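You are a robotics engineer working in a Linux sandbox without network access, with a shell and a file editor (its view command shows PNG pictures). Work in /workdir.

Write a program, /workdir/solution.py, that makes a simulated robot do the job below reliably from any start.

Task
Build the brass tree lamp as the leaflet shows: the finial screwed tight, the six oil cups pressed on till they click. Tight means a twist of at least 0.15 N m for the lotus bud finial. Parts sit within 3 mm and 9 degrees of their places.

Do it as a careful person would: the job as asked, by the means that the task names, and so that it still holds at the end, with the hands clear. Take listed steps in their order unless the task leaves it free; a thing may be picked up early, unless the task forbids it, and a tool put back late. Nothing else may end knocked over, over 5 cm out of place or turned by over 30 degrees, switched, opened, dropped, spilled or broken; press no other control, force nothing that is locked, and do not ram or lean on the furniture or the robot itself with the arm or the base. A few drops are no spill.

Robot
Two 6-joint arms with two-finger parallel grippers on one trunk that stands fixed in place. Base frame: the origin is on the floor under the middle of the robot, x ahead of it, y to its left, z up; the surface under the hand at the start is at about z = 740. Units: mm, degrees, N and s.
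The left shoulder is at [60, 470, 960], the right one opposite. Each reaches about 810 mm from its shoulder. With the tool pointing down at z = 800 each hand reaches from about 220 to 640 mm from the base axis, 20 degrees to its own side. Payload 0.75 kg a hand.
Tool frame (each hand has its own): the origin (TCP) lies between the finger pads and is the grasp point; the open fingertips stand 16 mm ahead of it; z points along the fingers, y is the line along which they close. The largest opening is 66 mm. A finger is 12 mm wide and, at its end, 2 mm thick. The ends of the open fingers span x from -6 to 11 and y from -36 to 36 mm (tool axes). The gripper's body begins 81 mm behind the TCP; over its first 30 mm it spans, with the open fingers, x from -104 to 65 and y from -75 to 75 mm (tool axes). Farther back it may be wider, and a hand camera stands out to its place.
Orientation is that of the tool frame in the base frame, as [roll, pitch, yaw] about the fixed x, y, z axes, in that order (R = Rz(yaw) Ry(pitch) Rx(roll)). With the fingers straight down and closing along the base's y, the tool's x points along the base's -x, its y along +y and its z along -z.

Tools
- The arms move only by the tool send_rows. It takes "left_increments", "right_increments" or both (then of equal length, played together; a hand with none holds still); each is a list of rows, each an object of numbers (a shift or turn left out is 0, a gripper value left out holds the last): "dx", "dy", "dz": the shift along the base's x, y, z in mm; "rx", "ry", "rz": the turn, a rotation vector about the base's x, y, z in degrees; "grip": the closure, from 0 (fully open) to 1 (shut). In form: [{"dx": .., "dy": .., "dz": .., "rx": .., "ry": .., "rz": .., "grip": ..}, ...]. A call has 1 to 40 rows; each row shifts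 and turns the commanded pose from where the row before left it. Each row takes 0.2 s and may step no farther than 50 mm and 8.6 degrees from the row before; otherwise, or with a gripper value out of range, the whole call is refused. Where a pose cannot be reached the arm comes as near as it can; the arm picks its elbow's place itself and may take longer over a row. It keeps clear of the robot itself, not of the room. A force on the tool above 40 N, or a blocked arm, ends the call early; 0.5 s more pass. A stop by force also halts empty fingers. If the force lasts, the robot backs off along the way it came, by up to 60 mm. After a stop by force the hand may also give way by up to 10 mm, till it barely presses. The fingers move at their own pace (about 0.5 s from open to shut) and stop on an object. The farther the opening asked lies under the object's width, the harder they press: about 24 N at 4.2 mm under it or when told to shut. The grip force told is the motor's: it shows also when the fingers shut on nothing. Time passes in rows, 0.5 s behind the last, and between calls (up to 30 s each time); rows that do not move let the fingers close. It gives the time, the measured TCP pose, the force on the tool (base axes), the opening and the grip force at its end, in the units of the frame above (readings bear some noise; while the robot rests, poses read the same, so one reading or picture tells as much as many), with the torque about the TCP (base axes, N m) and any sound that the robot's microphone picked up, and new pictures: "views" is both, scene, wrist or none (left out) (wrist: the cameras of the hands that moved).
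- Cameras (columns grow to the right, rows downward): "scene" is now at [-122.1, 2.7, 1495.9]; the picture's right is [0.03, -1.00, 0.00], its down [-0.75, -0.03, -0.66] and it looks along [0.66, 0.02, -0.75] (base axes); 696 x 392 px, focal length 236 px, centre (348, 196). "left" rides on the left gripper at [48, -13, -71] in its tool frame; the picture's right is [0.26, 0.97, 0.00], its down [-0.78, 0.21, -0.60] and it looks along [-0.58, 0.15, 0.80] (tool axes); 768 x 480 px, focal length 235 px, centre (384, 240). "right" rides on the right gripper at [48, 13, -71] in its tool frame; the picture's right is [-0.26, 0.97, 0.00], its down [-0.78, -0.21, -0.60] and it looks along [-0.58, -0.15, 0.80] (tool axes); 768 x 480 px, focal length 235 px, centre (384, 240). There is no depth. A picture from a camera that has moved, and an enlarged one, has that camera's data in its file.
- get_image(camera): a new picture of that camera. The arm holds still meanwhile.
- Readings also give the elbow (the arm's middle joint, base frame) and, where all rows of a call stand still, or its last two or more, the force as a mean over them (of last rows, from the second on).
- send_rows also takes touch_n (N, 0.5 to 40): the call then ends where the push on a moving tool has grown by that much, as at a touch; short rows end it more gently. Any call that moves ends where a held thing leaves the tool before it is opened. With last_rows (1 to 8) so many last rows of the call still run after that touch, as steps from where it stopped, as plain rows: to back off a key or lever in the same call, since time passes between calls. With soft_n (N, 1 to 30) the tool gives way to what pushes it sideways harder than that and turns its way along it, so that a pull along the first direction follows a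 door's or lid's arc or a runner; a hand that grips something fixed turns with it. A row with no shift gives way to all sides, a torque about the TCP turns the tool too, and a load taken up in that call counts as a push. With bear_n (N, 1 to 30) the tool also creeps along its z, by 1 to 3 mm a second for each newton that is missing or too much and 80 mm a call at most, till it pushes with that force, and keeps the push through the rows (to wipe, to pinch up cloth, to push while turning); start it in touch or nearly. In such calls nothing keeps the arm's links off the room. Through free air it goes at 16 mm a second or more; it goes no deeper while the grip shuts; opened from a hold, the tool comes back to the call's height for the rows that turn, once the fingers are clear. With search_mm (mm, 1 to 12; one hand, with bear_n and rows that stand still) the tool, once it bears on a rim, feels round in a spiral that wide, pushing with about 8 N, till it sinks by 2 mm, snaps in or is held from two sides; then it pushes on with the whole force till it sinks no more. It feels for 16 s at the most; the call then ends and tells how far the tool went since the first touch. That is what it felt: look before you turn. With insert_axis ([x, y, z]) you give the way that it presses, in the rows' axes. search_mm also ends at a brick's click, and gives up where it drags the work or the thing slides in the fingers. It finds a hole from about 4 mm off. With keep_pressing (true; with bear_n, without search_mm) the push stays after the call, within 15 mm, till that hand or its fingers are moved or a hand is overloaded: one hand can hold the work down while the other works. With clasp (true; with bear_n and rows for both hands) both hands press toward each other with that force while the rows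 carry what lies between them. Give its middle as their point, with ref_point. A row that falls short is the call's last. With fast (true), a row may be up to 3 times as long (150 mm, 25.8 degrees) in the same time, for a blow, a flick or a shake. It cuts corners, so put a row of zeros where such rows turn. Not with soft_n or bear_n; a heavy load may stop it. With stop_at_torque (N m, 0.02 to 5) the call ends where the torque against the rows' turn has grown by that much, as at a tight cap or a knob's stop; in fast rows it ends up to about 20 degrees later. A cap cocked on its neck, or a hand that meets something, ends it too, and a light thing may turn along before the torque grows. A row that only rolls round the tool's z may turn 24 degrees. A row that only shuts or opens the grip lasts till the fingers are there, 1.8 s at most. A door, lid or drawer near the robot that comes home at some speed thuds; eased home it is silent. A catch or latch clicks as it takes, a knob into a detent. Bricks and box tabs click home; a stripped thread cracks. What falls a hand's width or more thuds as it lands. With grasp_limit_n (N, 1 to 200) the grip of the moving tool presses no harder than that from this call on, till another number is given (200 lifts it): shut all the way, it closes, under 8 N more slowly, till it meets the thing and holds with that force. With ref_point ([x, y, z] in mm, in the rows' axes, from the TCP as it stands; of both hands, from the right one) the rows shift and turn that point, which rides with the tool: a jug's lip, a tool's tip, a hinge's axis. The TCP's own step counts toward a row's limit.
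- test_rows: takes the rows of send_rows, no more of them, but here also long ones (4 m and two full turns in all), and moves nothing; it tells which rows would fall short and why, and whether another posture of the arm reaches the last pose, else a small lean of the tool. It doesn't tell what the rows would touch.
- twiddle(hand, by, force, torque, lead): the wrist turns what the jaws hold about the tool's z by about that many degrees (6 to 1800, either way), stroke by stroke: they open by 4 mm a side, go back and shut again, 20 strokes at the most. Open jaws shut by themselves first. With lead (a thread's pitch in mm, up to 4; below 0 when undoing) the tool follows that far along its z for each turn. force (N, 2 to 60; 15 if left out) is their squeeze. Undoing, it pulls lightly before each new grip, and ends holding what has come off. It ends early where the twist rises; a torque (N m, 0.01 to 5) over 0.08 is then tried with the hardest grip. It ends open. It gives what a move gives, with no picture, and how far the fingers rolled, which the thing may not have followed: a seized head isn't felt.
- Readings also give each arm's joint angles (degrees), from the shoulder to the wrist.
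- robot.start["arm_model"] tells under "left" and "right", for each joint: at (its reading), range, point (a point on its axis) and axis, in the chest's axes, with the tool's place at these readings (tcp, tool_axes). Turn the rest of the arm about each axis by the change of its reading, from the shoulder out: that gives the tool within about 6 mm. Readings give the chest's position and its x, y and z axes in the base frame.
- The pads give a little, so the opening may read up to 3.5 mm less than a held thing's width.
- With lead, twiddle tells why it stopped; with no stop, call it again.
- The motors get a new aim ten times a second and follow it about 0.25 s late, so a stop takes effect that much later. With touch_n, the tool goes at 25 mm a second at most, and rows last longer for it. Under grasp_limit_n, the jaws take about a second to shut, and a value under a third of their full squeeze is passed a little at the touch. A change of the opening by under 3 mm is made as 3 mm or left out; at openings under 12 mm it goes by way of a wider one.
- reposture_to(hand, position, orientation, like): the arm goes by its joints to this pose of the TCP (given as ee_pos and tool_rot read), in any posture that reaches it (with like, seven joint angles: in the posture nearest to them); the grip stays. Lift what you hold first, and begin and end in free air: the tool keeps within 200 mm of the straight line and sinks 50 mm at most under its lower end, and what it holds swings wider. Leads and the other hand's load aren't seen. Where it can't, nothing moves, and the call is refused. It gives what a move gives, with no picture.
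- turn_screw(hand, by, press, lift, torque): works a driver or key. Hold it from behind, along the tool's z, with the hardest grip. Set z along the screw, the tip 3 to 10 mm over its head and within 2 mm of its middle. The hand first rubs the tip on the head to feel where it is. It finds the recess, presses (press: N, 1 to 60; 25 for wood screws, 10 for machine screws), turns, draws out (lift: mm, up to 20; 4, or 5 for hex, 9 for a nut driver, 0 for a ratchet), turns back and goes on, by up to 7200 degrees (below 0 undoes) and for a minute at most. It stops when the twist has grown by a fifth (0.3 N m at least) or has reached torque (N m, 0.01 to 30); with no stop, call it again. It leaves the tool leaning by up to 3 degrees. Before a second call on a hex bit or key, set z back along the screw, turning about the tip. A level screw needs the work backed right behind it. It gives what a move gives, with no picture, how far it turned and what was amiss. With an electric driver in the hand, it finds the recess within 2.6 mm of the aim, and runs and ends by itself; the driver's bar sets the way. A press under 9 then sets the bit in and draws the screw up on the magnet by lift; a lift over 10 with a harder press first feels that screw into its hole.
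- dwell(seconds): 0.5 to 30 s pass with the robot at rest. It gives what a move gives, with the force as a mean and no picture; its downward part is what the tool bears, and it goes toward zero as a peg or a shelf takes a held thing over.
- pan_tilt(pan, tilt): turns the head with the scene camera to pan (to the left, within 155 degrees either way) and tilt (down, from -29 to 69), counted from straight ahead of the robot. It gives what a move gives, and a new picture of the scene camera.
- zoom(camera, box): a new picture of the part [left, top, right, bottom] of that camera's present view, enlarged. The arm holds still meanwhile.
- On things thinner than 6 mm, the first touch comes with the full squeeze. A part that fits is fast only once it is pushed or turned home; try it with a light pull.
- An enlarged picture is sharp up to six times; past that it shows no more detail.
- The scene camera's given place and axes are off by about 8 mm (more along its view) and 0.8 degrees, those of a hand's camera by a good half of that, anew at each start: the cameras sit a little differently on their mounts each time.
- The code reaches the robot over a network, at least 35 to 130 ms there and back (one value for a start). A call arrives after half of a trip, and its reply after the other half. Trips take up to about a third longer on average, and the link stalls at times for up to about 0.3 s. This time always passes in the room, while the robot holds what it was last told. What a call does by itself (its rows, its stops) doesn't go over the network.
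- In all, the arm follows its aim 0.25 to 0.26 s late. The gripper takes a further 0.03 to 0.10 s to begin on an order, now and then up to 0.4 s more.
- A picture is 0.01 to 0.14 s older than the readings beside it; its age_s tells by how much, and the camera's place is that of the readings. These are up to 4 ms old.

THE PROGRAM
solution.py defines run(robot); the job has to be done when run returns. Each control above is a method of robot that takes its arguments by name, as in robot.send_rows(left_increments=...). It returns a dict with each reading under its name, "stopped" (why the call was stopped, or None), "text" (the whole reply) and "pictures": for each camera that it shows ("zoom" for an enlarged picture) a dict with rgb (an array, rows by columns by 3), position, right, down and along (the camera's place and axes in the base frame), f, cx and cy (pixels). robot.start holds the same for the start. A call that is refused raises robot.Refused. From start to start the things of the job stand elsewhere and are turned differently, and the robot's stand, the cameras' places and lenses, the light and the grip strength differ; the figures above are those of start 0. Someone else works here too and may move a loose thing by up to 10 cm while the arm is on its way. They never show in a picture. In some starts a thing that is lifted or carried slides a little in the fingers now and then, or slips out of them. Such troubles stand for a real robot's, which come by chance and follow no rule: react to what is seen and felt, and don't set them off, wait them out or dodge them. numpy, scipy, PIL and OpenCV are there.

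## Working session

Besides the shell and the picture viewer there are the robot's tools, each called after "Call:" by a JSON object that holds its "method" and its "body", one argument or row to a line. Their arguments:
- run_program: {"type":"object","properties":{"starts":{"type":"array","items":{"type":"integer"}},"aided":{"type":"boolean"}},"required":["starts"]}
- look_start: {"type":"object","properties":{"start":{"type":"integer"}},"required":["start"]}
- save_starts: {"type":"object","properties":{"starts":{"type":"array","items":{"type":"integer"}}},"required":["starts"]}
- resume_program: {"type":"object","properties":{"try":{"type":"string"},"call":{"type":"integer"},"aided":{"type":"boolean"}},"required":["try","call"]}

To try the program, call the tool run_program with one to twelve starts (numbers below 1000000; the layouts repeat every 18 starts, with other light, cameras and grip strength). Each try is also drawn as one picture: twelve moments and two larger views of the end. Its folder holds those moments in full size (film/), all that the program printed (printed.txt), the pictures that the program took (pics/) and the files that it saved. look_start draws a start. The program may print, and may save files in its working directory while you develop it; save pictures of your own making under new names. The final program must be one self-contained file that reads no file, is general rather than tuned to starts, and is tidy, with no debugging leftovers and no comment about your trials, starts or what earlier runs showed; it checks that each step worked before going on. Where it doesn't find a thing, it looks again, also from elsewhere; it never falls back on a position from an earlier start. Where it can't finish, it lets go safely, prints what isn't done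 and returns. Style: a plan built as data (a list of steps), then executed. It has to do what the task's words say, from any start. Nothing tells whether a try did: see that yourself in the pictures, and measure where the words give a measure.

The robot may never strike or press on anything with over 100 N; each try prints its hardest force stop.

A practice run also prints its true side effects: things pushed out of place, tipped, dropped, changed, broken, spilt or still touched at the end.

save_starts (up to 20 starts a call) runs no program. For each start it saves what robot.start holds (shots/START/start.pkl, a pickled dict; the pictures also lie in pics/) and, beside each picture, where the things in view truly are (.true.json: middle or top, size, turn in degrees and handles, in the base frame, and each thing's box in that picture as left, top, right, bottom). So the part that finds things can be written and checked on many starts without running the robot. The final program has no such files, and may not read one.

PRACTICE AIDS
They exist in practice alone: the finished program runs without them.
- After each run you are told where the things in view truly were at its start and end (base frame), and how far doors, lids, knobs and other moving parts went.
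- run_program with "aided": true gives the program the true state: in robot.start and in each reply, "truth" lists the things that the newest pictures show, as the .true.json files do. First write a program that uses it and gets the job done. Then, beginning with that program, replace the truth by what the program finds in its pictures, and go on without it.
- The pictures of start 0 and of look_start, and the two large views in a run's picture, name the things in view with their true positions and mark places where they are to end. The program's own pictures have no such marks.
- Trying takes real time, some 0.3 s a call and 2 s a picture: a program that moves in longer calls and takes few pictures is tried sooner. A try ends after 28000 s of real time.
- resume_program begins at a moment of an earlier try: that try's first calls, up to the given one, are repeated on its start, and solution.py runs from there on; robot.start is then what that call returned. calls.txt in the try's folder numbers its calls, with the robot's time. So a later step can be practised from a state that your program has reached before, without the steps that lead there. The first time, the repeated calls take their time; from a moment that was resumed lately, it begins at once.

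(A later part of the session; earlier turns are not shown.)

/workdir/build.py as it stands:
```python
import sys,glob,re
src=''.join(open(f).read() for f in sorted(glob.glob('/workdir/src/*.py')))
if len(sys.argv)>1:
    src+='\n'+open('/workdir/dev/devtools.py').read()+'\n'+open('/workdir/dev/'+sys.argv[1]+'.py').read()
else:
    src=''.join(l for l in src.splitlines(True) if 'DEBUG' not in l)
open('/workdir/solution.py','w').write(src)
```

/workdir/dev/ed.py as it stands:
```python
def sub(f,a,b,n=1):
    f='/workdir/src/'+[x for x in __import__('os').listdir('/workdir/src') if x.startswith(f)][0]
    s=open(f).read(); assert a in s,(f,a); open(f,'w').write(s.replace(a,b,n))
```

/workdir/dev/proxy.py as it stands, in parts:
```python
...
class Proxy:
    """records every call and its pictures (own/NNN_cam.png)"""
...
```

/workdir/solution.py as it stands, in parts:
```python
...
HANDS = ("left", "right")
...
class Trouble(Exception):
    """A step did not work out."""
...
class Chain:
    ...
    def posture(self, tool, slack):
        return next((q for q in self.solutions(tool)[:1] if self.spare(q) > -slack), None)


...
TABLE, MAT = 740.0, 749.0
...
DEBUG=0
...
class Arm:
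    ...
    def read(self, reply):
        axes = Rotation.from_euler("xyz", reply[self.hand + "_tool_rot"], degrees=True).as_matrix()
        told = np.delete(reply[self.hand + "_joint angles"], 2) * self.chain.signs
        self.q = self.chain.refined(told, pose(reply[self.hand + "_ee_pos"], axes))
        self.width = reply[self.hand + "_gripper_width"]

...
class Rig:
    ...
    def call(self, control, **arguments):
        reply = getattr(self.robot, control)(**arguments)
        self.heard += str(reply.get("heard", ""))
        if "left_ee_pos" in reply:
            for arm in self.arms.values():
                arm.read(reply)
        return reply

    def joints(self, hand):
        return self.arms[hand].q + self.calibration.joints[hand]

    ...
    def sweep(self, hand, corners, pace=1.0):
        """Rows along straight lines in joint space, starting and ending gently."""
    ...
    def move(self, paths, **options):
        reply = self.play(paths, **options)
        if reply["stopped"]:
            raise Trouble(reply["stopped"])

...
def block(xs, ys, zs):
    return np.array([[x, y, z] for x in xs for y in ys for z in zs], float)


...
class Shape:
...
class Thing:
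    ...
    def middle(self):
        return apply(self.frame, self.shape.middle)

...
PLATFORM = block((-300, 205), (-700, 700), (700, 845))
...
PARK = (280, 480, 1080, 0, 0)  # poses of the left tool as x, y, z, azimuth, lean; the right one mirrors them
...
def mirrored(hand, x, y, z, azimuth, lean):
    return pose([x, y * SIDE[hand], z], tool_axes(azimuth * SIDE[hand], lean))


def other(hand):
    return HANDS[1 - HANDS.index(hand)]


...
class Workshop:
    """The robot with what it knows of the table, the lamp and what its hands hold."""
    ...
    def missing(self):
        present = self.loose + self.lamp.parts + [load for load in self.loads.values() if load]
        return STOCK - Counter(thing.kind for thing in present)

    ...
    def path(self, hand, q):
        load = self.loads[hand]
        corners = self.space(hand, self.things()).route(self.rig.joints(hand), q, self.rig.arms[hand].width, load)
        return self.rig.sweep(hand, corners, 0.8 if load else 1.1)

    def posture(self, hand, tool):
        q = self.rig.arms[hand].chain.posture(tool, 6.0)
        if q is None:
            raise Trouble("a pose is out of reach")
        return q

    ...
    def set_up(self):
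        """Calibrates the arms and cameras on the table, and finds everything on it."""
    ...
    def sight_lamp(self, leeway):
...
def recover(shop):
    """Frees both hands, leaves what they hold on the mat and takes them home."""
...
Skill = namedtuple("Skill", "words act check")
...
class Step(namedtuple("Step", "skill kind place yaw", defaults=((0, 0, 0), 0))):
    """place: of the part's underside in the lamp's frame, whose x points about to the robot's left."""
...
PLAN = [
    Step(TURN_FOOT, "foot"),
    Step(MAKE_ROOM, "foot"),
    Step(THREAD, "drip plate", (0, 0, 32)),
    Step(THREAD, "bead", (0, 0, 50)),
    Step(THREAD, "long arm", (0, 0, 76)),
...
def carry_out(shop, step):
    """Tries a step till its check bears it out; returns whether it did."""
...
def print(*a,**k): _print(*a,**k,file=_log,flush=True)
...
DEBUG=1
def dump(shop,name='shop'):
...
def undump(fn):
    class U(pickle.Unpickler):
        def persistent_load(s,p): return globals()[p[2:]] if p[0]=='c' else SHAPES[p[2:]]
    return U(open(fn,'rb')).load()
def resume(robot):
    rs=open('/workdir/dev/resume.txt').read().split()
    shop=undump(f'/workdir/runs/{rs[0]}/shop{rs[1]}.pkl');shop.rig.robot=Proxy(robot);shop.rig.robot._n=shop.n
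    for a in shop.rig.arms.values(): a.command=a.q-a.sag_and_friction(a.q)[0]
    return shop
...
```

```bash
cd /workdir && cat src/k_assembly.py; cat dev/devtools.py
```

```text
# ---------------------------------------------------------------- putting parts on the lamp

def plan_seating(shop, hand, seat):
    """The best way to seat the part as the hand now holds it."""
    space, load = shop.space(hand, shop.things()), shop.loads[hand]
    option = min(seat_option(space, seat, frame @ inverse(load.frame)) for frame in seat.frames())
    if option.cost == np.inf:
        raise Trouble(f"the {seat.kind} can't be seated as it is held")
    return option


def load_doubt(shop, hand):
    """The pads keep a part centred and square; it may have slid and pivoted between them."""
    return doubt([2.0, 0.7, 2.0], [0.5, 2.5, 0.5], shop.rig.tool(hand)[:3, :3])


def sight_load_on_rod(shop, hand):
    """Measures how the held part stands to the rod."""
    held = shop.held(hand)
    views = shop.close_ups(np.array([held.middle, apply(shop.lamp.frame, Z * (ROD_TOP - 60))]),
                           min(held.shape.radius, 70) + 5)
    if DEBUG: [snap(shop.rig,f'{shop.rig.robot._n}_{v.camera}',v,things=[(held.kind,held.frame)]) for v in views]
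    fit = shop.fit_lamp(views, more=[(held, load_doubt(shop, hand))], reaches=(4, 2.5, 1.5, 1.0))
    if DEBUG: print('   load',held.kind,round(fit.support,2),np.sqrt(np.diag(fit.covariance))[:12].round(1))
    shop.loads[hand] = Thing(held.kind, inverse(shop.rig.tool(hand)) @ fit.thing.frame)


def thread(shop, step):
    """Fetches a part and lowers it down the rod."""
    rig, height = shop.rig, step.place[2]
    seat = Seat(step.kind, shop.lamp.frame @ pose(step.place, turn(Z * step.yaw)),
                ROD_TOP - height, max(ROD_SHOULDER - 25 - height, 0))
    hand = fetch(shop, seat)
    option = plan_seating(shop, hand, seat)
    place = inverse(shop.lamp.frame) @ option.tool @ shop.loads[hand].frame

    def tool_at(height):
        return shifted(shop.lamp.frame @ place @ inverse(shop.loads[hand].frame), Z * height)

    shop.go(hand, shop.posture(hand, tool_at(seat.rise + HOVER)))
    for height in (HOVER - 4, 3):
        rig.settle(hand, tool_at(seat.rise + height), 1.5 if height > 3 else 0.7)
        check_grip(shop, hand)
        sight_load_on_rod(shop, hand)
    rig.settle(hand, tool_at(seat.rise + 1), 0.7)
    last = option.above + 1 if step.kind != "finial" else -2
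    for height in [seat.rise - 10, seat.rise - 22] + list(np.arange(seat.rise - 40, last + 11, -35)) + [last]:
        if height >= last:
            lag = rig.slide(hand, tool_at(height), 4.0 if height > seat.rise - 45 else 9.0, touching=True, rest=2)[2]
            if DEBUG: tell(rig,'foot',seat.kind.split()[0] if seat.kind in PEG_REACH else seat.kind)
            if lag > 14:
                raise Trouble(f"the {seat.kind} sticks on the rod")
    rig.grip(hand, GRIPS[seat.kind].opening)
    shop.loads[hand] = None
    rig.slide(hand, withdrawn(rig.tool(hand)))
    shop.go_home(hand)


def fit_in_place(shop, part, views):
    """Fits a part of the lamp by itself, to tell whether it is there and how high it sits."""
    others = shop.loose + [shop.lamp.placed(other_part) for other_part in shop.lamp.parts if other_part is not part]
    guess = (shop.lamp.placed(part), doubt([1, 1, 3], [1, 1, 3 if part.kind != "top bowl" else 30]))
    fit = Fit([guess], views, others, (4, 2.5, 1.5, 1), least=BACKED)
    if DEBUG: print('   placed',part.kind,round(fit.support,2),fit.sought,fit.values[:6].round(1));[snap(shop.rig,f'{shop.rig.robot._n}_{v.camera}',v,things=[(part.kind,guess[0].frame)],check=1) for v in views]
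    return fit


def is_on_rod(shop, step):
    part = step.part()
    shop.lamp.parts.append(part)
    try:
        fit = fit_in_place(shop, part, shop.check_lamp())
    finally:
        shop.lamp.parts.remove(part)
    if fit.support < (0.5 if shop.mishap else 0.3):
        return False
    shop.lamp.parts.append(part)
    return True


# ---------------------------------------------------------------- steadying the lamp

STEADY_OPENING, STEADY_PUSH = 50, 14


def fingertips_at(point, azimuth, lean):
    """The tool's pose with the lowest corners of the fingertips at a point."""
    axes = tool_axes(azimuth, lean)
    return pose(point - axes @ [np.clip(4 + lean / 2, -1, 9), 0, 16], axes)


def drawn_back(tool, distance):
    return shifted(tool, -distance * tool[:3, 2])


def plan_steadying(shop, hand, busy, azimuths):
    """A way to rest two fingertips on the foot, clear of the postures that the other arm is busy in."""
    things = [thing for thing in shop.things() if thing.kind != "foot"]
    space = Space(shop.rig.arms[hand].chain, hand,
                  things + [body for q in busy for body in shop.rig.bodies(other(hand), q)], shop.furniture)
    tools = [fingertips_at(shop.lamp.frame[:3, 3] - 48 * heading(azimuth) + Z * 10, azimuth, lean)
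             for azimuth in azimuths for lean in (-45, 25, 35, 42)]
    return min(Option(space.strain([drawn_back(tool, far) for far in (0, 20, 45)], STEADY_OPENING), hand, tool, 0)
               for tool in tools)


@contextmanager
def steadied(shop, option):
    """Meanwhile one hand presses the foot down on the mat, so that the lamp neither tips nor turns."""
    rig, hand, tool = shop.rig, option.hand, option.tool
    if option.cost == np.inf:
        yield
        return
    rig.grip(hand, STEADY_OPENING)
    shop.go(hand, shop.posture(hand, drawn_back(tool, 45)))
    rig.settle(hand, drawn_back(tool, 20), 2.0)
    rig.settle(hand, drawn_back(tool, 6))
    rig.slide(hand, shifted(tool, -2 * Z), 2.0, touching=True)
    rig.move({hand: [rig.joints(hand)]}, push=STEADY_PUSH, rest=2)
    if DEBUG: print('  steady',hand,shop.posture(hand,tool),(rig.tool(hand)-tool)[:3,3],rig.call('send_rows',**{other(hand)+'_increments':[{'dx':0.}]})[hand+'_force'])
    try:
        yield
    finally:
        rig.move({hand: [rig.joints(hand)]}, touching=True)
        rig.slide(hand, drawn_back(tool, 45), 8.0)


# ---------------------------------------------------------------- screwing the finial on

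STROKE_STEP, PITCH = 7.5, 1.0
LIGHT_GRIP, FULL_GRIP, TIGHT = 10, 200, 0.2


def plan_strokes(space, frame):
    """Cost and tool poses of the best stroke in which the fingers swing clockwise round the finial."""
    opening, count, candidates = GRIPS["finial"].opening, round(360 / STROKE_STEP), []
    for lean in (40, 50, 60):
        tools = [spun(frame, -STROKE_STEP * step) @ hold("finial", lean) for step in range(count)]
        costs = [space.strain([tool], opening) for tool in tools]
        candidates += [(max((costs * 2)[first:first + size]) + (14 - size) / 3, (tools * 2)[first:first + size])
                       for first in range(count) for size in (14, 11, 8)]
    return next((candidate for candidate in sorted(candidates, key=lambda candidate: candidate[0])
                 if candidate[0] == np.inf or space.strain(candidate[1], opening) < np.inf))


def stroke(shop, hand, tools, height, squeeze, **options):
    """Turns the finial by one stroke and swings back; returns whether the twist ended the stroke."""
    rig, grip = shop.rig, GRIPS["finial"]
    rig.settle(hand, shifted(tools[0], Z * height), 1.0, 3)
    if abs(rig.grip(hand, 0, grasp_limit_n=squeeze) - grip.width) > 3:
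        raise Trouble("the finial is not properly in the fingers")
    reply = rig.play({hand: [shop.posture(hand, shifted(tool, Z * (height - 1.5))) for tool in tools[1:]]},
                     touching=True, **options)
    if DEBUG: fin(rig,extra=(round(height,1),squeeze,reply[hand+'_gripper_force'],(rig.tool(hand)-tools[-1])[:3,3].round(1),reply.get('heard'),reply['stopped'] and reply['stopped'][:60]))
    rig.grip(hand, grip.opening, grasp_limit_n=FULL_GRIP)
    reached = np.argmin([length(turn_between(rig.tool(hand), tool)) for tool in tools])
    rig.move({hand: [shop.posture(hand, shifted(tool, Z * height)) for tool in tools[reached::-1]]})
    return "torque" in (reply["stopped"] or "")


def tighten(shop, step):
    """Runs the finial down with a light grip, then turns it with the full grip till its twist stops the hand."""
    rig, finial = shop.rig, shop.lamp.part("finial")
    spaces, plans = shop.spaces([thing for thing in shop.things() if thing.kind != "finial"]), []
    for hand in HANDS:
        cost, tools = plan_strokes(spaces[hand], shop.lamp.frame @ pose(step.place))
        if cost < np.inf:
            busy = [shop.posture(hand, tool) for tool in (tools[0], tools[len(tools) // 2], tools[-1])]
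            steadying = plan_steadying(shop, other(hand), busy, range(0, 360, 10))
            plans.append((cost + min(steadying.cost, 30) / 3, hand, tools, steadying))
    if not plans:
        raise Trouble("neither hand can swing round the finial")
    _, hand, tools, steadying = min(plans, key=lambda plan: plan[0])
    height, advance = finial.frame[2, 3] - step.place[2], 0.93 * PITCH * STROKE_STEP * (len(tools) - 1) / 360
    if DEBUG: print('  tighten',[(p[0],p[1],len(p[2]),p[3].cost) for p in plans],height)
    with steadied(shop, steadying):
        rig.grip(hand, GRIPS["finial"].opening)
        shop.go(hand, shop.posture(hand, withdrawn(shifted(tools[0], Z * height))))
        while height > 0:
            stroke(shop, hand, tools, height, LIGHT_GRIP)
            height -= advance
            finial.frame = pose(step.place + Z * max(height, 0))
        shop.lamp.tight = any(stroke(shop, hand, tools, 0, FULL_GRIP, stop_at_torque=TIGHT) for _ in range(12))
        for _ in range(2):  # the hand recoils from a stop, so the last strokes run on till the pads slip
            stroke(shop, hand, tools, 0, FULL_GRIP)
        rig.slide(hand, withdrawn(tools[0]))
    shop.go_homes()


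def is_tight(shop, step):
    """Whether the twist has stopped the hand, and the finial is seen to be all the way down."""
    finial = shop.lamp.part("finial")
    fit = fit_in_place(shop, finial, shop.check_lamp())
    finial.frame = shifted(finial.frame, Z * fit.values[2])
    return shop.lamp.tight and fit.support > 0.3 and finial.frame[2, 3] < step.place[2] + 2


# ---------------------------------------------------------------- pressing the cups on

PEG_HEIGHT = 9.0
FLAT_LEAN, FINGER_EDGE = 80, np.array([12, 0, -6])  # the lean at which the fingers' edges lie level; a point of them


def sight_load_on_peg(shop, hand, peg):
    """Measures how the held cup stands to its peg."""
    held = shop.held(hand)
    views = shop.close_ups(np.array([held.middle, peg.middle]), 24)
    if DEBUG: [snap(shop.rig,f'{shop.rig.robot._n}_{v.camera}',v,things=[('peg',peg.frame),('cup',held.frame)]) for v in views]
    others = [thing for thing in shop.things() if thing.shape.distances(apply(inverse(thing.frame), [peg.middle])).min() > 6]
    fit = Fit([(peg, doubt([3, 3, 1], [0.01] * 3)), (held, load_doubt(shop, hand))], views, others, (4, 2.5, 1.5, 1, 1), least=BACKED)
    if DEBUG: print('  sight',[v.camera for v in views],fit.found.round(),fit.sought,fit.values[:12].round(1),np.sqrt(np.diag(fit.covariance))[:12].round(1))
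    peg.frame = fit.things[0].frame
    shop.loads[hand] = Thing(held.kind, inverse(shop.rig.tool(hand)) @ fit.thing.frame)


def set_on_peg(shop, step):
    """Fetches a cup and sets it on its peg."""
    rig, peg = shop.rig, shop.lamp.placed(shop.lamp.peg(step.place))
    seat = Seat("cup", peg.frame, PEG_HEIGHT, 0)
    hand = fetch(shop, seat)
    rig.heard = ""
    option = plan_seating(shop, hand, seat)
    axes = (option.tool @ shop.loads[hand].frame)[:3, :3]

    def tool_at(height):
        return pose(peg.frame[:3, 3] + Z * height, axes) @ inverse(shop.loads[hand].frame)

    shop.go(hand, shop.posture(hand, tool_at(seat.rise + HOVER)))
    for height in (HOVER - 4, 4):
        rig.settle(hand, tool_at(seat.rise + height), 1.5 if height > 4 else 0.7)
        check_grip(shop, hand)
        sight_load_on_peg(shop, hand, peg)
    rig.settle(hand, tool_at(seat.rise + 1.5), 0.7)
    for height in (6, 2, -1, -4):
        stands = height + rig.slide(hand, tool_at(height), 1.5, touching=True, rest=2)[2]
        if DEBUG: cupt(rig,peg.middle,(height,(shop.held(hand).frame-peg.frame)[:3,3].round(1)))
        if stands < 3:
            break
    else:
        raise Trouble("the cup does not go on its peg")
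    rig.grip(hand, GRIPS["cup"].opening)
    shop.loads[hand] = None
    rig.slide(hand, withdrawn(rig.tool(hand)))


def is_on_peg(shop, step):
    cup = Thing("cup", shop.lamp.peg(step.place).frame)
    fit = fit_in_place(shop, cup, shop.close_ups(shop.lamp.placed(cup).middle[None], 34))
    if fit.support < 0.4:
        recover(shop)
        shop.check_lamp()
        return False
    shop.lamp.parts.append(cup)
    return True


def plan_pressing(spaces, cup):
    """The best way to lay the edge of the shut fingers level across the rim of a cup."""
    rim = apply(cup.frame, Z * cup.shape.height)
    tools = [pose(rim - axes @ FINGER_EDGE, axes)
             for axes in (tool_axes(azimuth, FLAT_LEAN) for azimuth in range(0, 360, 3))]
    return min(Option(spaces[hand].strain([tool, shifted(tool, Z * 12)], 0), hand, tool, 0)
               for hand in HANDS for tool in tools)


def press_home(shop, step):
    """Presses a cup down by its rim, ever harder and rocking it through the upright, till it clicks."""
    rig, cup = shop.rig, shop.lamp.placed(shop.lamp.parts[-1])
    if "snap" in rig.heard:
        return shop.go_homes()
    things = [thing for thing in shop.things() if length(thing.middle - cup.middle) > 1]
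    cost, hand, tool, _ = plan_pressing(shop.spaces(things, SLACK), cup)
    if cost == np.inf:
        raise Trouble("no hand can get at the cup's rim")
    if DEBUG: print('  press',hand,cost,angle(-tool[:3,2],Z),shop.posture(hand,tool))
    shop.go_home(other(hand))
    rig.grip(hand, 0)
    shop.go(hand, shop.posture(hand, shifted(tool, Z * 12)))
    rig.settle(hand, shifted(tool, Z * 6), 1.5)
    rig.slide(hand, shifted(tool, -Z), 2.0, touching=True)
    for push, rock in ((12, 0), (20, 0), (26, 0), (26, 4), (26, -4), (34, 0), (34, 4), (34, -4)):
        rocked = turned(tool, tool[:3, 1] * rock, apply(tool, FINGER_EDGE))
        reply = rig.play({hand: rig.line(hand, rocked)}, push=push, rest=3)
        if DEBUG: cupt(rig,cup.middle,(push,rock,(rig.tool(hand)-rocked)[:3,3].round(1),turn_between(rocked,rig.tool(hand)).round(1),reply[hand+'_force'],rig.heard,reply['stopped']))
        if "snap" in rig.heard or reply["stopped"] or rig.tool(hand)[2, 3] < tool[2, 3] - 8:
            break
    rig.move({hand: [rig.joints(hand)]}, touching=True)
    rig.slide(hand, shifted(tool, Z * 14), 6.0)
    shop.go_home(hand)


def has_clicked(shop, step):
    """Whether the click was heard, and the cup is seen to be in its place."""
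    fit = fit_in_place(shop, shop.lamp.parts[-1], shop.check_lamp())
    return "snap" in shop.rig.heard and fit.support > 0.3
import sys,os,pickle,time,json,traceback
sys.path.insert(0,'/workdir/dev')
from proxy import Proxy
np.set_printoptions(precision=2,suppress=True,linewidth=200)
START=int(os.getcwd().split('start')[-1].split('_')[0])
_log=open('log.txt','w');_print=print
def print(*a,**k): _print(*a,**k,file=_log,flush=True)
def cached_rig(robot):
    rig=Rig(Proxy(robot));rig.calibration.joints,rig.calibration.mounts=pickle.load(open(f'/workdir/runs/007_start{START}/cal.pkl','rb'));return rig
def snap(rig,name,view,**kw):
    if view is not None: pickle.dump(dict({k:x for k,x in view.__dict__.items() if k not in('robot','brass')},qs={h:rig.joints(h) for h in HANDS},tools={h:rig.tool(h) for h in HANDS},widths={h:rig.arms[h].width for h in HANDS},**kw),open(f'v_{name}.pkl','wb'))
    else: print('no view',name)
    return view
def go(rig,pace=1,**goals):
    r=rig.play({h:rig.sweep(h,[rig.arms[h].chain.solutions(t)[0] for t in (T if isinstance(T,list) else [T])],pace) for h,T in goals.items()})
    if r['stopped']: print('STOPPED',r['stopped'])
    return r
def P(x,y,z,az,lean,roll=0): return pose([x,y,z],tool_axes(az,lean)@turn(Z*roll))
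def true_things():
    T={}
    for c in ['scene','left','right']:
        for t in json.load(open(f'/workdir/shots/{START%18}/pics/000_{c}.true.json'))['things']: T[(t['name'],tuple(t['centre']))]=t
    return list(T.values())
def tell(rig,*names):
    r=rig.call('get_image',camera='scene');T=r.get('truth') or []
    if isinstance(T,dict): T=T.get('things') or T.get('scene') or T
    out=[t for t in T if any(n in t['name'] for n in names)]
    print('  truth',[(t['name'][-9:],t['centre'],t['yaw'],t['tilt']) for t in out if 'foot' in t['name'] or t['centre'][2]>770]);return out
def brief(r): return {k:v for k,v in r.items() if k not in('pictures','text','truth') and not any(s in k for s in('joint','elbow','chest','head','ee_pos','tool_rot','time_s')) and v is not None}
def qs(rig,h,T): return rig.arms[h].chain.solutions(T)[0].round()
def where(rig,name,near):
    T=[t for t in rig.call('get_image',camera='scene')['truth'] if name in t['name']];return min(T,key=lambda t:length(np.subtract(t['centre'],near)))
DEBUG=1
def dump(shop,name='shop'):
    r=shop.rig.robot;shop.rig.robot=None
    class Pk(pickle.Pickler):
        def persistent_id(s,o):
            if isinstance(o,type) and o.__module__==Shape.__module__: return 'c:'+o.__name__
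            if isinstance(o,Shape):
                for k,v in SHAPES.items():
                    if v is o: return 's:'+k
    with open(name+'.pkl','wb') as f: Pk(f).dump(shop)
    shop.rig.robot=r
def undump(fn):
    class U(pickle.Unpickler):
        def persistent_load(s,p): return globals()[p[2:]] if p[0]=='c' else SHAPES[p[2:]]
    return U(open(fn,'rb')).load()
def resume(robot):
    rs=open('/workdir/dev/resume.txt').read().split()
    shop=undump(f'/workdir/runs/{rs[0]}/shop{rs[1]}.pkl');shop.rig.robot=Proxy(robot);shop.rig.robot._n=shop.n
    for a in shop.rig.arms.values(): a.command=a.q-a.sag_and_friction(a.q)[0]
    return shop
def save_shop(shop,name): shop.n=shop.rig.robot._n;dump(shop,f'shop{name}');print('SAVED',name,'call',shop.n,'cpu',round(time.process_time()))
def fin(rig,name='finial',extra=''):
    r=rig.call('get_image',camera='scene');T=r.get('truth') or []
    print('  truth',[{k:v for k,v in t.items() if k not in('size','box','name','foot_top_z')} for t in T if (name in t['name'] and t['centre'][2]>800) or 'foot' in t['name']],extra)
def cupt(rig,near,extra):
    T=rig.call('get_image',camera='scene').get('truth') or []
    c=[t for t in T if 'cup' in t['name'] and length(np.subtract(t['centre'],near))<50];f=[t for t in T if 'foot' in t['name']]
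    print('  T',[(t['centre'],t['tilt']) for t in c+f],extra)
```

```bash
cd /workdir && cat src/d_rig.py; sed -n 1,45p src/a_core.py; cat dev/proxy.py; cat lg
```

```text
# ---------------------------------------------------------------- moving and looking

ROW_KEYS = ("dx", "dy", "dz", "rx", "ry", "rz")
SAG = np.array([0.0, 0.15, 0.3, 0.7, 0.6, 0.0])  # degrees for each N m of weight on a joint
FRICTION = np.array([0.13, 0.25, 0.05, 0.06, 0.18, 0.15])  # degrees that a joint trails its command
FRICTION_BY_LOAD = np.array([0.0, 0.103, 0.095, 0.15, 0.2, 0.0])
OPEN, LINK_RADIUS = 66.0, 42.0
PAD = np.array([3.0, 0.0, 7.0])  # the middle between the finger pads, in the tool's frame


def along_path(path, marks):
    """Joint angles at fractional indices of a path."""
    return np.column_stack([np.interp(marks, np.arange(len(path)), joint) for joint in np.transpose(path)])


class Arm:
    """One arm's readings, and the commands that make up for its sag and friction."""

    def __init__(self, hand, start):
        self.hand, self.chain = hand, Chain(hand, start)
        self.read(start)
        self.command = self.q - self.sag_and_friction(self.q)[0]

    def read(self, reply):
        axes = Rotation.from_euler("xyz", reply[self.hand + "_tool_rot"], degrees=True).as_matrix()
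        told = np.delete(reply[self.hand + "_joint angles"], 2) * self.chain.signs
        self.q = self.chain.refined(told, pose(reply[self.hand + "_ee_pos"], axes))
        self.width = reply[self.hand + "_gripper_width"]

    def sag_and_friction(self, q, push=0.0):
        """How far the joints give under their load, while the tool pushes down by so many newtons."""
        elbow, wrist, tool = self.chain.links(q)
        shoulder, across = self.chain.shoulder, heading(q[0] + 90)
        masses = ((1, 0.8, shoulder + 0.7 * (elbow - shoulder)), (2, 0.73, elbow + 0.62 * (wrist - elbow)),
                  (4, 0.97, apply(tool, [-15, 0, -117])), (5, -push / 9.81, apply(tool, PAD)))
        along = unit(wrist - elbow)
        joints = ((Z, shoulder), (across, shoulder), (across, elbow), (along, wrist),
                  (turn(along * q[3]) @ across, wrist), (tool[:3, 2], wrist))
        load = np.array([sum(np.cross(place - point, -Z * mass * 0.00981) @ axis
                             for last, mass, place in masses if last >= joint)
                         for joint, (axis, point) in enumerate(joints)])
        return SAG * load, FRICTION + FRICTION_BY_LOAD * np.abs(load)

    def commands(self, path, push):
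        """Commands that bring the readings along a path of joint angles."""
        sag, band = self.sag_and_friction(self.q)
        here, play = self.q, np.clip(self.command - self.q + sag, -band, band)
        for q in path:
            sag, band = self.sag_and_friction(q, push)
            here, play = q, np.clip(play + (q - here) * 12, -band, band)
            yield q - sag + play

    def rows(self, commands):
        aims = [self.chain.forward(q) for q in [self.command] + commands]
        return [dict(zip(ROW_KEYS, np.concatenate([b[:3, 3] - a[:3, 3], turn_between(a, b)]).tolist()))
                for a, b in zip(aims, aims[1:])]

    def learn(self, before):
        """Of the miss that friction can't explain after a move in free air, a part is there to stay."""
        sag, band = self.sag_and_friction(self.q)
        lead = self.command - self.q + sag
        share = np.interp(np.abs(self.q - before).max(), [2, 15], [0.55, 0.9])
        self.command = self.command - share * (lead - np.clip(lead, -band, band))


class Rig:
    """The robot, with poses and pictures put right by the calibration."""

    def __init__(self, robot):
        self.robot, self.heard = robot, ""
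        self.arms = {hand: Arm(hand, robot.start) for hand in HANDS}
        self.calibration = Calibration({hand: arm.chain for hand, arm in self.arms.items()})
        self.gains = {camera: white_balance([picture["rgb"]])
                      for camera, picture in robot.start["pictures"].items()}
        self.lenses = {camera: self.view(camera, picture)
                       for camera, picture in robot.start["pictures"].items()}
        self.mounts = {hand: inverse(arm.chain.forward(arm.q)) @ self.lenses[hand].given
                       for hand, arm in self.arms.items()}

    def call(self, control, **arguments):
        reply = getattr(self.robot, control)(**arguments)
        self.heard += str(reply.get("heard", ""))
        if "left_ee_pos" in reply:
            for arm in self.arms.values():
                arm.read(reply)
        return reply

    def joints(self, hand):
        return self.arms[hand].q + self.calibration.joints[hand]

    def tool(self, hand):
        return self.arms[hand].chain.forward(self.joints(hand))

    def mount(self, hand):
        """The hand camera's pose in the tool's frame."""
        return self.mounts[hand] @ nudge(self.calibration.mounts[hand])

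    def view(self, camera, picture):
        q = self.arms[camera].q if camera in HANDS else None
        view = self.calibration.correct(View(camera, picture, self.gains[camera], q))
        view.robot = [body for hand in HANDS for body in self.bodies(hand)]
        return view

    def bodies(self, hand, q=None):
        """The gripper and the links of an arm, as they stand or at given joint angles."""
        arm = self.arms[hand]
        elbow, wrist, tool = arm.chain.links(self.joints(hand) if q is None else q)
        links = Shape([tube(arm.chain.shoulder, elbow, LINK_RADIUS), tube(elbow, wrist, LINK_RADIUS)], spacing=20.0)
        return [Thing("gripper", tool, gripper(hand, round(arm.width))), Thing("links", np.eye(4), links)]

    def look(self, camera):
        return self.view(camera, self.call("get_image", camera=camera)["pictures"][camera])

    def turn_head(self, pan, tilt):
        self.lenses["scene"] = self.view("scene", self.call("pan_tilt", pan=pan, tilt=tilt)["pictures"]["scene"])

    def lens(self, camera):
        """A view from where the camera is now, to aim with; its picture is an old one."""
        lens = self.lenses[camera]
        lens.robot = [body for hand in HANDS for body in self.bodies(hand)]
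        if camera in HANDS:
            lens.frame = self.tool(camera) @ self.mount(camera)
            return lens
        return self.calibration.correct(lens)

    def zoom(self, camera, points, margin):
        """An enlarged picture of these points and a margin round them; None where they are out of sight."""
        lens = self.lens(camera)
        depth, pixels = lens.depth(points).min(), lens.project(points)
        low, high = pixels.min(axis=0), pixels.max(axis=0)
        if depth < 20 or not lens.inside((low + high) / 2, 5):
            return None
        share = np.clip(((high - low + 2 * margin * lens.focal / depth) / lens.size).max(), 1 / 6, 0.99)
        corner = np.clip((low + high - share * lens.size) / 2, 0, (1 - share) * lens.size)
        box = np.concatenate([corner, corner + share * lens.size]).tolist()
        return self.view(camera, self.call("zoom", camera=camera, box=box)["pictures"]["zoom"])

    def play(self, paths, rest=1, touching=False, push=0.0, **options):
        """Takes the arms along paths of true joint angles, a row for each; returns the last reply."""
        count, commands = max(map(len, paths.values())) + rest, {}
        before = {hand: self.arms[hand].q for hand in paths}
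        for hand, path in paths.items():
            path = np.array(list(path) + [path[-1]] * (count - len(path))) - self.calibration.joints[hand]
            commands[hand] = np.array([self.arms[hand].command] + list(self.arms[hand].commands(path, push)))
        longest = np.max([[max(length([row[key] for key in ROW_KEYS[:3]]) / 45,
                               length([row[key] for key in ROW_KEYS[3:]]) / 7.8)
                           for row in self.arms[hand].rows(list(commands[hand][1:]))] for hand in paths], axis=0)
        marks = np.concatenate([row + np.arange(1, int(size) + 2) / (int(size) + 1) for row, size in enumerate(longest)])
        for first in range(0, len(marks), 40):
            batch = {hand: list(along_path(commands[hand], marks[first:first + 40])) for hand in paths}
            reply = self.call("send_rows", **options,
                              **{hand + "_increments": self.arms[hand].rows(batch[hand]) for hand in paths})
            for hand in paths:
                self.arms[hand].command = self.arms[hand].q if reply["stopped"] else batch[hand][-1]
            if reply["stopped"]:
                return reply
        for hand in paths if rest and not touching and not push else ():
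            self.arms[hand].learn(before[hand])
        return reply

    def sweep(self, hand, corners, pace=1.0):
        """Rows along straight lines in joint space, starting and ending gently."""
        corners = np.array([self.joints(hand)] + list(corners))
        fine = np.concatenate([np.linspace(a, b, 20, endpoint=False) for a, b in zip(corners, corners[1:])]
                              + [corners[-1:]])
        tools = [self.arms[hand].chain.forward(q) for q in fine]
        rows = np.cumsum([1e-9] + [max(length(b[:3, 3] - a[:3, 3]) / 30, length(turn_between(a, b)) / 6.0, 1e-9)
                                   for a, b in zip(tools, tools[1:])]) / pace
        steps = np.ones(int(rows[-1]) + 2)
        steps[[0, -1]] = 0.5
        marks = np.cumsum(steps) / steps.sum() * rows[-1]
        return along_path(fine, np.interp(marks, rows, np.arange(len(fine))))

    def line(self, hand, goal, step=12.0):
        """Rows along the straight line to a tool pose."""
        start, q, path = self.tool(hand), self.joints(hand), []
        count = max(length(goal[:3, 3] - start[:3, 3]) / step, length(turn_between(start, goal)) / 5)
        for tool in between(start, goal, int(count) + 1):
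            q = self.arms[hand].chain.nearest(tool, q)
            if q is None:
                raise Trouble("a pose is out of reach")
            path.append(q)
        return path

    def move(self, paths, **options):
        reply = self.play(paths, **options)
        if reply["stopped"]:
            raise Trouble(reply["stopped"])

    def slide(self, hand, goal, step=12.0, **options):
        """Goes straight to a tool pose; returns by how much the tool is off it."""
        self.move({hand: self.line(hand, goal, step)}, **options)
        if DEBUG: print('     slide',(self.tool(hand)-goal)[:3,3].round(1),turn_between(goal,self.tool(hand)).round(1),options,self.heard[-20:])
        return self.tool(hand)[:3, 3] - goal[:3, 3]

    def settle(self, hand, goal, within=1.0, tries=5):
        """Goes straight to a tool pose, and corrects until the readings are there."""
        for _ in range(tries):
            miss = self.slide(hand, goal, 8.0, rest=2)
            if length(miss * [1, 1, 0.5]) < within and length(turn_between(self.tool(hand), goal)) < 0.4 + within:
                break

    def grip(self, hand, width, **options):
        """Opens or shuts the fingers to a width; returns the opening that they come to."""
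        rows = [{"grip": float(np.clip(1 - width / OPEN, 0, 1))}, {"dx": 0.0}]
        if self.call("send_rows", **{hand + "_increments": rows}, **options)["stopped"]:
            self.arms[hand].command = self.arms[hand].q
        return self.arms[hand].width
from collections import Counter, namedtuple
from contextlib import contextmanager
from functools import cached_property, lru_cache
from itertools import islice, product

import cv2
import numpy as np
from scipy.linalg import block_diag
from scipy.sparse.csgraph import dijkstra
from scipy.spatial import ConvexHull, KDTree
from scipy.spatial.transform import Rotation

HANDS = ("left", "right")
SIDE = {"left": 1, "right": -1}
X, Y, Z = np.eye(3)


class Trouble(Exception):
    """A step did not work out."""


# ---------------------------------------------------------------- poses
# A pose is a 4 x 4 matrix; lengths are in mm and angles in degrees.

def pose(position=(0, 0, 0), rotation=np.eye(3)):
    result = np.eye(4)
    result[:3, :3], result[:3, 3] = rotation, position
    return result


def inverse(frame):
    return pose(-frame[:3, :3].T @ frame[:3, 3], frame[:3, :3].T)


def apply(frame, points):
    return np.asarray(points, float) @ frame[:3, :3].T + frame[:3, 3]


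def shifted(frame, by):
    return pose(frame[:3, 3] + by, frame[:3, :3])


def turned(frame, rotation_vector, about):
    rotation = turn(rotation_vector)
    return pose(about + rotation @ (frame[:3, 3] - about), rotation @ frame[:3, :3])
import pickle, time, cv2, os, numpy as np
class Proxy:
    """records every call and its pictures (own/NNN_cam.png)"""
    def __init__(s,robot):
        s._r=robot;s.start=robot.start;s.Refused=robot.Refused;s._f=open('log.pkl','wb');s._n=0;os.makedirs('own',exist_ok=True);s._rec('start',{},robot.start,0)
    def _rec(s,name,kw,r,dt):
        r=dict(r);pics=r.get('pictures') or {};r['pictures']={}
        for c,p in pics.items():
            fn='own/%04d_%s.png'%(s._n,c);cv2.imwrite(fn,np.ascontiguousarray(p['rgb'][...,::-1]),[cv2.IMWRITE_PNG_COMPRESSION,1]);r['pictures'][c]=dict(p,rgb=fn)
        pickle.dump(dict(n=s._n,name=name,kw=kw,r=r,dt=dt),s._f);s._f.flush()
    def note(s,name,**kw): pickle.dump(dict(n=s._n,name=name,note=kw),s._f);s._f.flush()
    def __getattr__(s,name):
        fn=getattr(s._r,name)
        def call(**kw):
            t=time.time();r=fn(**kw);s._n+=1;s._rec(name,kw,r,time.time()-t);return r
        return call
def load(run,rgb=True):
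    import glob
    d=sorted(glob.glob(f'/workdir/runs/{run}')+glob.glob(f'/workdir/runs/{run}_*'))[0];L=[]
    with open(d+'/log.pkl','rb') as f:
        while True:
            try: L.append(pickle.load(f))
            except (EOFError,pickle.UnpicklingError): break
    nums=iter(sorted({f[:3] for f in os.listdir(d+'/pics')})) if os.path.isdir(d+'/pics') else None
    for e in L:
        pics=e.get('r',{}).get('pictures',{})
        if pics and not os.path.isdir(d+'/own'): k=next(nums)
        for p in pics.values():
            p['file']=d+'/'+p['rgb'] if p['rgb'].startswith('own') else d+'/pics/'+k+p['rgb'][3:]
            if rgb: p['rgb']=cv2.imread(p['file'])[...,::-1].copy()
    return L
#!/bin/bash
sed 's/np.float64//g; s/np.int64//g; s/array//g; s/  */ /g' /workdir/runs/$1*/log.txt | cut -c1-${2:-260}
```

```bash
cd /workdir && cat dev/ed.py && cat > /tmp/e.py <<'EOF'
import sys;sys.path.insert(0,'dev')
from ed import sub
sub('i','''        self.mat = self.lamp = self.furniture = None
        self.mishap = False
        self.leaflet, self.loose, self.loads, self.homes = [], [], dict.fromkeys(HANDS), {}
''','''        self.mat = self.lamp = None
        self.furniture, self.mishap = Shape(FURNITURE), False
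        self.leaflet, self.loose, self.loads = [], [], dict.fromkeys(HANDS)
        self.homes = {hand: self.posture(hand, mirrored(hand, *PARK)) for hand in HANDS}
''')
sub('i','''Shape([block((0, 1200), (-900, 900), (600, TABLE)), PLATFORM, self.mat.piece] + self.leaflet)''','''Shape(FURNITURE + [self.mat.piece] + self.leaflet)''')
sub('h','''PLATFORM = block((-300, 205), (-700, 700), (700, 845))
''','''FURNITURE = [block((0, 1200), (-900, 900), (600, TABLE)), block((-300, 205), (-700, 700), (700, 845))]  # table, stand
''')
sub('i','''        rig = self.rig
        rig.move({hand: rig.sweep(hand, [rig.joints(hand) - [0, 9''','''        rig, self.lamp, self.loose = self.rig, None, []
        rig.move({hand: rig.sweep(hand, [rig.joints(hand) - [0, 9''')
sub('i','''        self.sight_lamp(45)

    def refresh''','''
    def refresh''')
sub('l','''def foreseen(frame, until):''','''def set_up(shop, step):
    shop.set_up()


def is_found(shop, step):
    """Whether the lamp's foot and rod are made out from close by."""
    return bool(shop.lamp and shop.sight_lamp(45))


def foreseen(frame, until):''')
sub('l','''TURN_FOOT = Skill''','''FIND = Skill("find the {} and the parts", set_up, is_found)
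TURN_FOOT = Skill''')
sub('l','''PLAN = [
''','''PLAN = [
    Step(FIND, "foot"),
''')
sub('l','''            except Trouble as trouble:
                print(f"Trouble ({step}): {trouble}")
                shop.mishap = True
                recover(shop)
    return False
''','''            except Trouble as trouble:
                print(f"Trouble ({step}): {trouble}")
                if DEBUG: traceback.print_exc(limit=-3,file=_log)
                shop.mishap = True
                recover(shop)
    return False


def run(robot):
    shop = Workshop(robot)
    for index, step in enumerate(PLAN):
        if not carry_out(shop, step):
            recover(shop)
            print("Not done:", "; ".join(map(str, PLAN[index:])))
            return
    print("The lamp is built.")
''')
sub('d','''        reply = getattr(self.robot, control)(**arguments)
''','''        try:
            reply = getattr(self.robot, control)(**arguments)
        except self.robot.Refused as refusal:
            raise Trouble(f"the robot refuses: {refusal}") from refusal
''')
EOF
python3 /tmp/e.py; grep -n PLATFORM src/*.py dev/*.py | head
cat > dev/exp7.py <<'EOF'
TRUTH=0
if not TRUTH: tell=fin=cupt=lambda *a,**k: print('   note',k.get('extra') or (a[2] if len(a)>2 and not isinstance(a[2],str) else ''))
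def run(robot):
    rs=open('/workdir/dev/resume.txt').read().split()
    if rs:
        shop=undump(f'/workdir/runs/{rs[0]}/shop{rs[1]}.pkl');shop.rig.robot=Proxy(robot);first=int(rs[-1]);shop.rig.robot._n=shop.n;shop.mishap=False
    else:
        shop=Workshop(Proxy(robot));first=0
    for i,step in list(enumerate(PLAN))[first:]:
        shop.n=shop.rig.robot._n;dump(shop,f'shop{i}');print('STEP',i,step,'call',shop.rig.robot._n,'cpu',round(time.process_time()))
        if i==1: print('  stock',shop.missing(),[(t.kind,t.middle.round(),round(t.tilt)) for t in shop.loose])
        try: ok=carry_out(shop,step)
        except Exception: traceback.print_exc(file=_log);_print('CRASH',i);return
        if not ok: print('GAVE UP');_print('GAVE UP',i,step);recover(shop);return
    shop.n=shop.rig.robot._n;dump(shop,f'shop{i+1}');print('END call',shop.rig.robot._n,'cpu',round(time.process_time()));_print('END')
EOF
python3 - <<'EOF'
import sys;sys.path.insert(0,'/workdir/dev')
from ed import sub
sub('k',""",rig.call('send_rows',**{other(hand)+'_increments':[{'dx':0.}]})[hand+'_force'])""",")")
EOF
: > dev/resume.txt; python3 build.py exp7; python3 -c "import ast;ast.parse(open('solution.py').read())"; df -h /workdir | tail -1; du -sh runs; du -sh runs/029* runs/033*; free -m
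```

```text
def sub(f,a,b,n=1):
    f='/workdir/src/'+[x for x in __import__('os').listdir('/workdir/src') if x.startswith(f)][0]
    s=open(f).read(); assert a in s,(f,a); open(f,'w').write(s.replace(a,b,n))
dev/lay.py:16:    shop.furniture=Shape([block((0,1200),(-900,900),(600,TABLE)),PLATFORM,shop.mat.piece]+shop.leaflet)
/dev/vda        252G  4.6G   77G   6% /
3.1G	runs
86M	runs/029_start5
319M	runs/033_start5
               total        used        free      shared  buff/cache   available
Mem:            3984         370        3484          13         359        3614
Swap:              0           0           0
```

```bash
cd /workdir && sed -i 's/\[block((0,1200),(-900,900),(600,TABLE)),PLATFORM,shop.mat.piece\]/FURNITURE+[shop.mat.piece]/' dev/lay.py && cat dev/lay.py dev/t7.py; (while sleep 20; do free -m | sed -n 2p; done > /tmp/mem.log 2>&1 &)
```

```text
from base import *
def true_thing(t):
    k=KIND[t['name']];sh=SHAPES[k]
    if k=='foot': return Thing(k,pose([*t['centre'][:2],749],turn(Z*t['yaw'])))
    if k in PEG_REACH: R=turn(Z*t['yaw'])
    elif t['tilt']>30: R=turn(Z*t['yaw'])@turn(Y*t['tilt'])
    elif t['tilt']>3: R=turn(X*t['tilt'])
    else: R=turn(Z*t['yaw'])
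    return Thing(k,pose(t['centre']-R@sh.middle,R))
class Stub: pass
def fake_shop(s):
    r=Stub();r.start=pickle.load(open(f'/workdir/shots/{s}/start.pkl','rb'));shop=Workshop(r);T=[true_thing(t) for t in truth(s)]
    v=shop.rig.lenses['scene'];shop.mat=Mat([v]);shop.leaflet=[]
    c=shop.mat.centre;fx=c[0]+shop.mat.half.min()+30
    shop.leaflet=[np.array([[fx+b,c[1]+e,h] for e in(-200,200) for b,h in((-5,TABLE),(45,985),(250,TABLE))])]
    shop.furniture=Shape(FURNITURE+[shop.mat.piece]+shop.leaflet)
    shop.lamp=Lamp([t for t in T if t.kind=='foot'][0].frame);shop.loose=[t for t in T if t.kind!='foot'];shop.choose_homes()
    return shop
STACK=[('drip plate',32,0),('bead',50,0),('long arm',76,0),('bead',92,0),('middle arm',118,90),('bead',134,0),('short arm',160,0),('bead',176,0),('top bowl',202,0),('finial',218,0)]
from lay import *
import base
for s in sys.argv[1:]:
  t0=time.time();shop=undump(s,0) if '_' in s else fake_shop(int(s));f0=shop.lamp.frame;f0=shop.lamp.frame=pose(f0[:3,3],turn(Z*(45+(bearing(f0[:3,0])-45)%90)));out=[]
  by=min((0,12,-12,22,-22),key=lambda by:trouble_with_cups(shop,spun(f0,by))+abs(by)/12);shop.lamp.frame=spun(f0,by);out.append(f'turn{by} {time.time()-t0:.0f}s')
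  for thing,lamp in list(in_the_way(shop)):
    p=way_out(shop,thing,lamp);out.append(f'ROOM[{thing.kind},{p and round(p.cost,1)}]')
    if p: shop.loose.remove(thing);shop.loose.append(p.via)
  for st in PLAN:
    if st.skill not in(THREAD,SET_ON_PEG): continue
    k,h=st.kind,st.place[2]
    if k=='cup' and not any(t.kind=='cup' for t in shop.loose): continue
    seat=Seat(k,shop.lamp.frame@st.part().frame,*((9,0) if k=='cup' else (ROD_TOP-h,max(ROD_SHOULDER-25-h,0))));o=k.split()[0][:2]+':'
    try:
      for i in range(4):
        f=choose(shop,seat);shop.loose.remove(f.thing);o+=f"{f.take.hand[0]}{angle(-f.take.tool[:3,2],f.thing.frame[:3,2]):.0f}"+('^' if f.take.above else '')+('(%.0f)'%f.cost if f.cost>7 else '')
        if f.via is None: break
        shop.loose.append(f.via);o+='>'
    except Trouble as e: o+='FAIL'
    out.append(o);shop.lamp.parts.append(st.part())
  print(s,len(shop.loose),'%.0fs'%(time.time()-t0),' '.join(out),flush=True)
```

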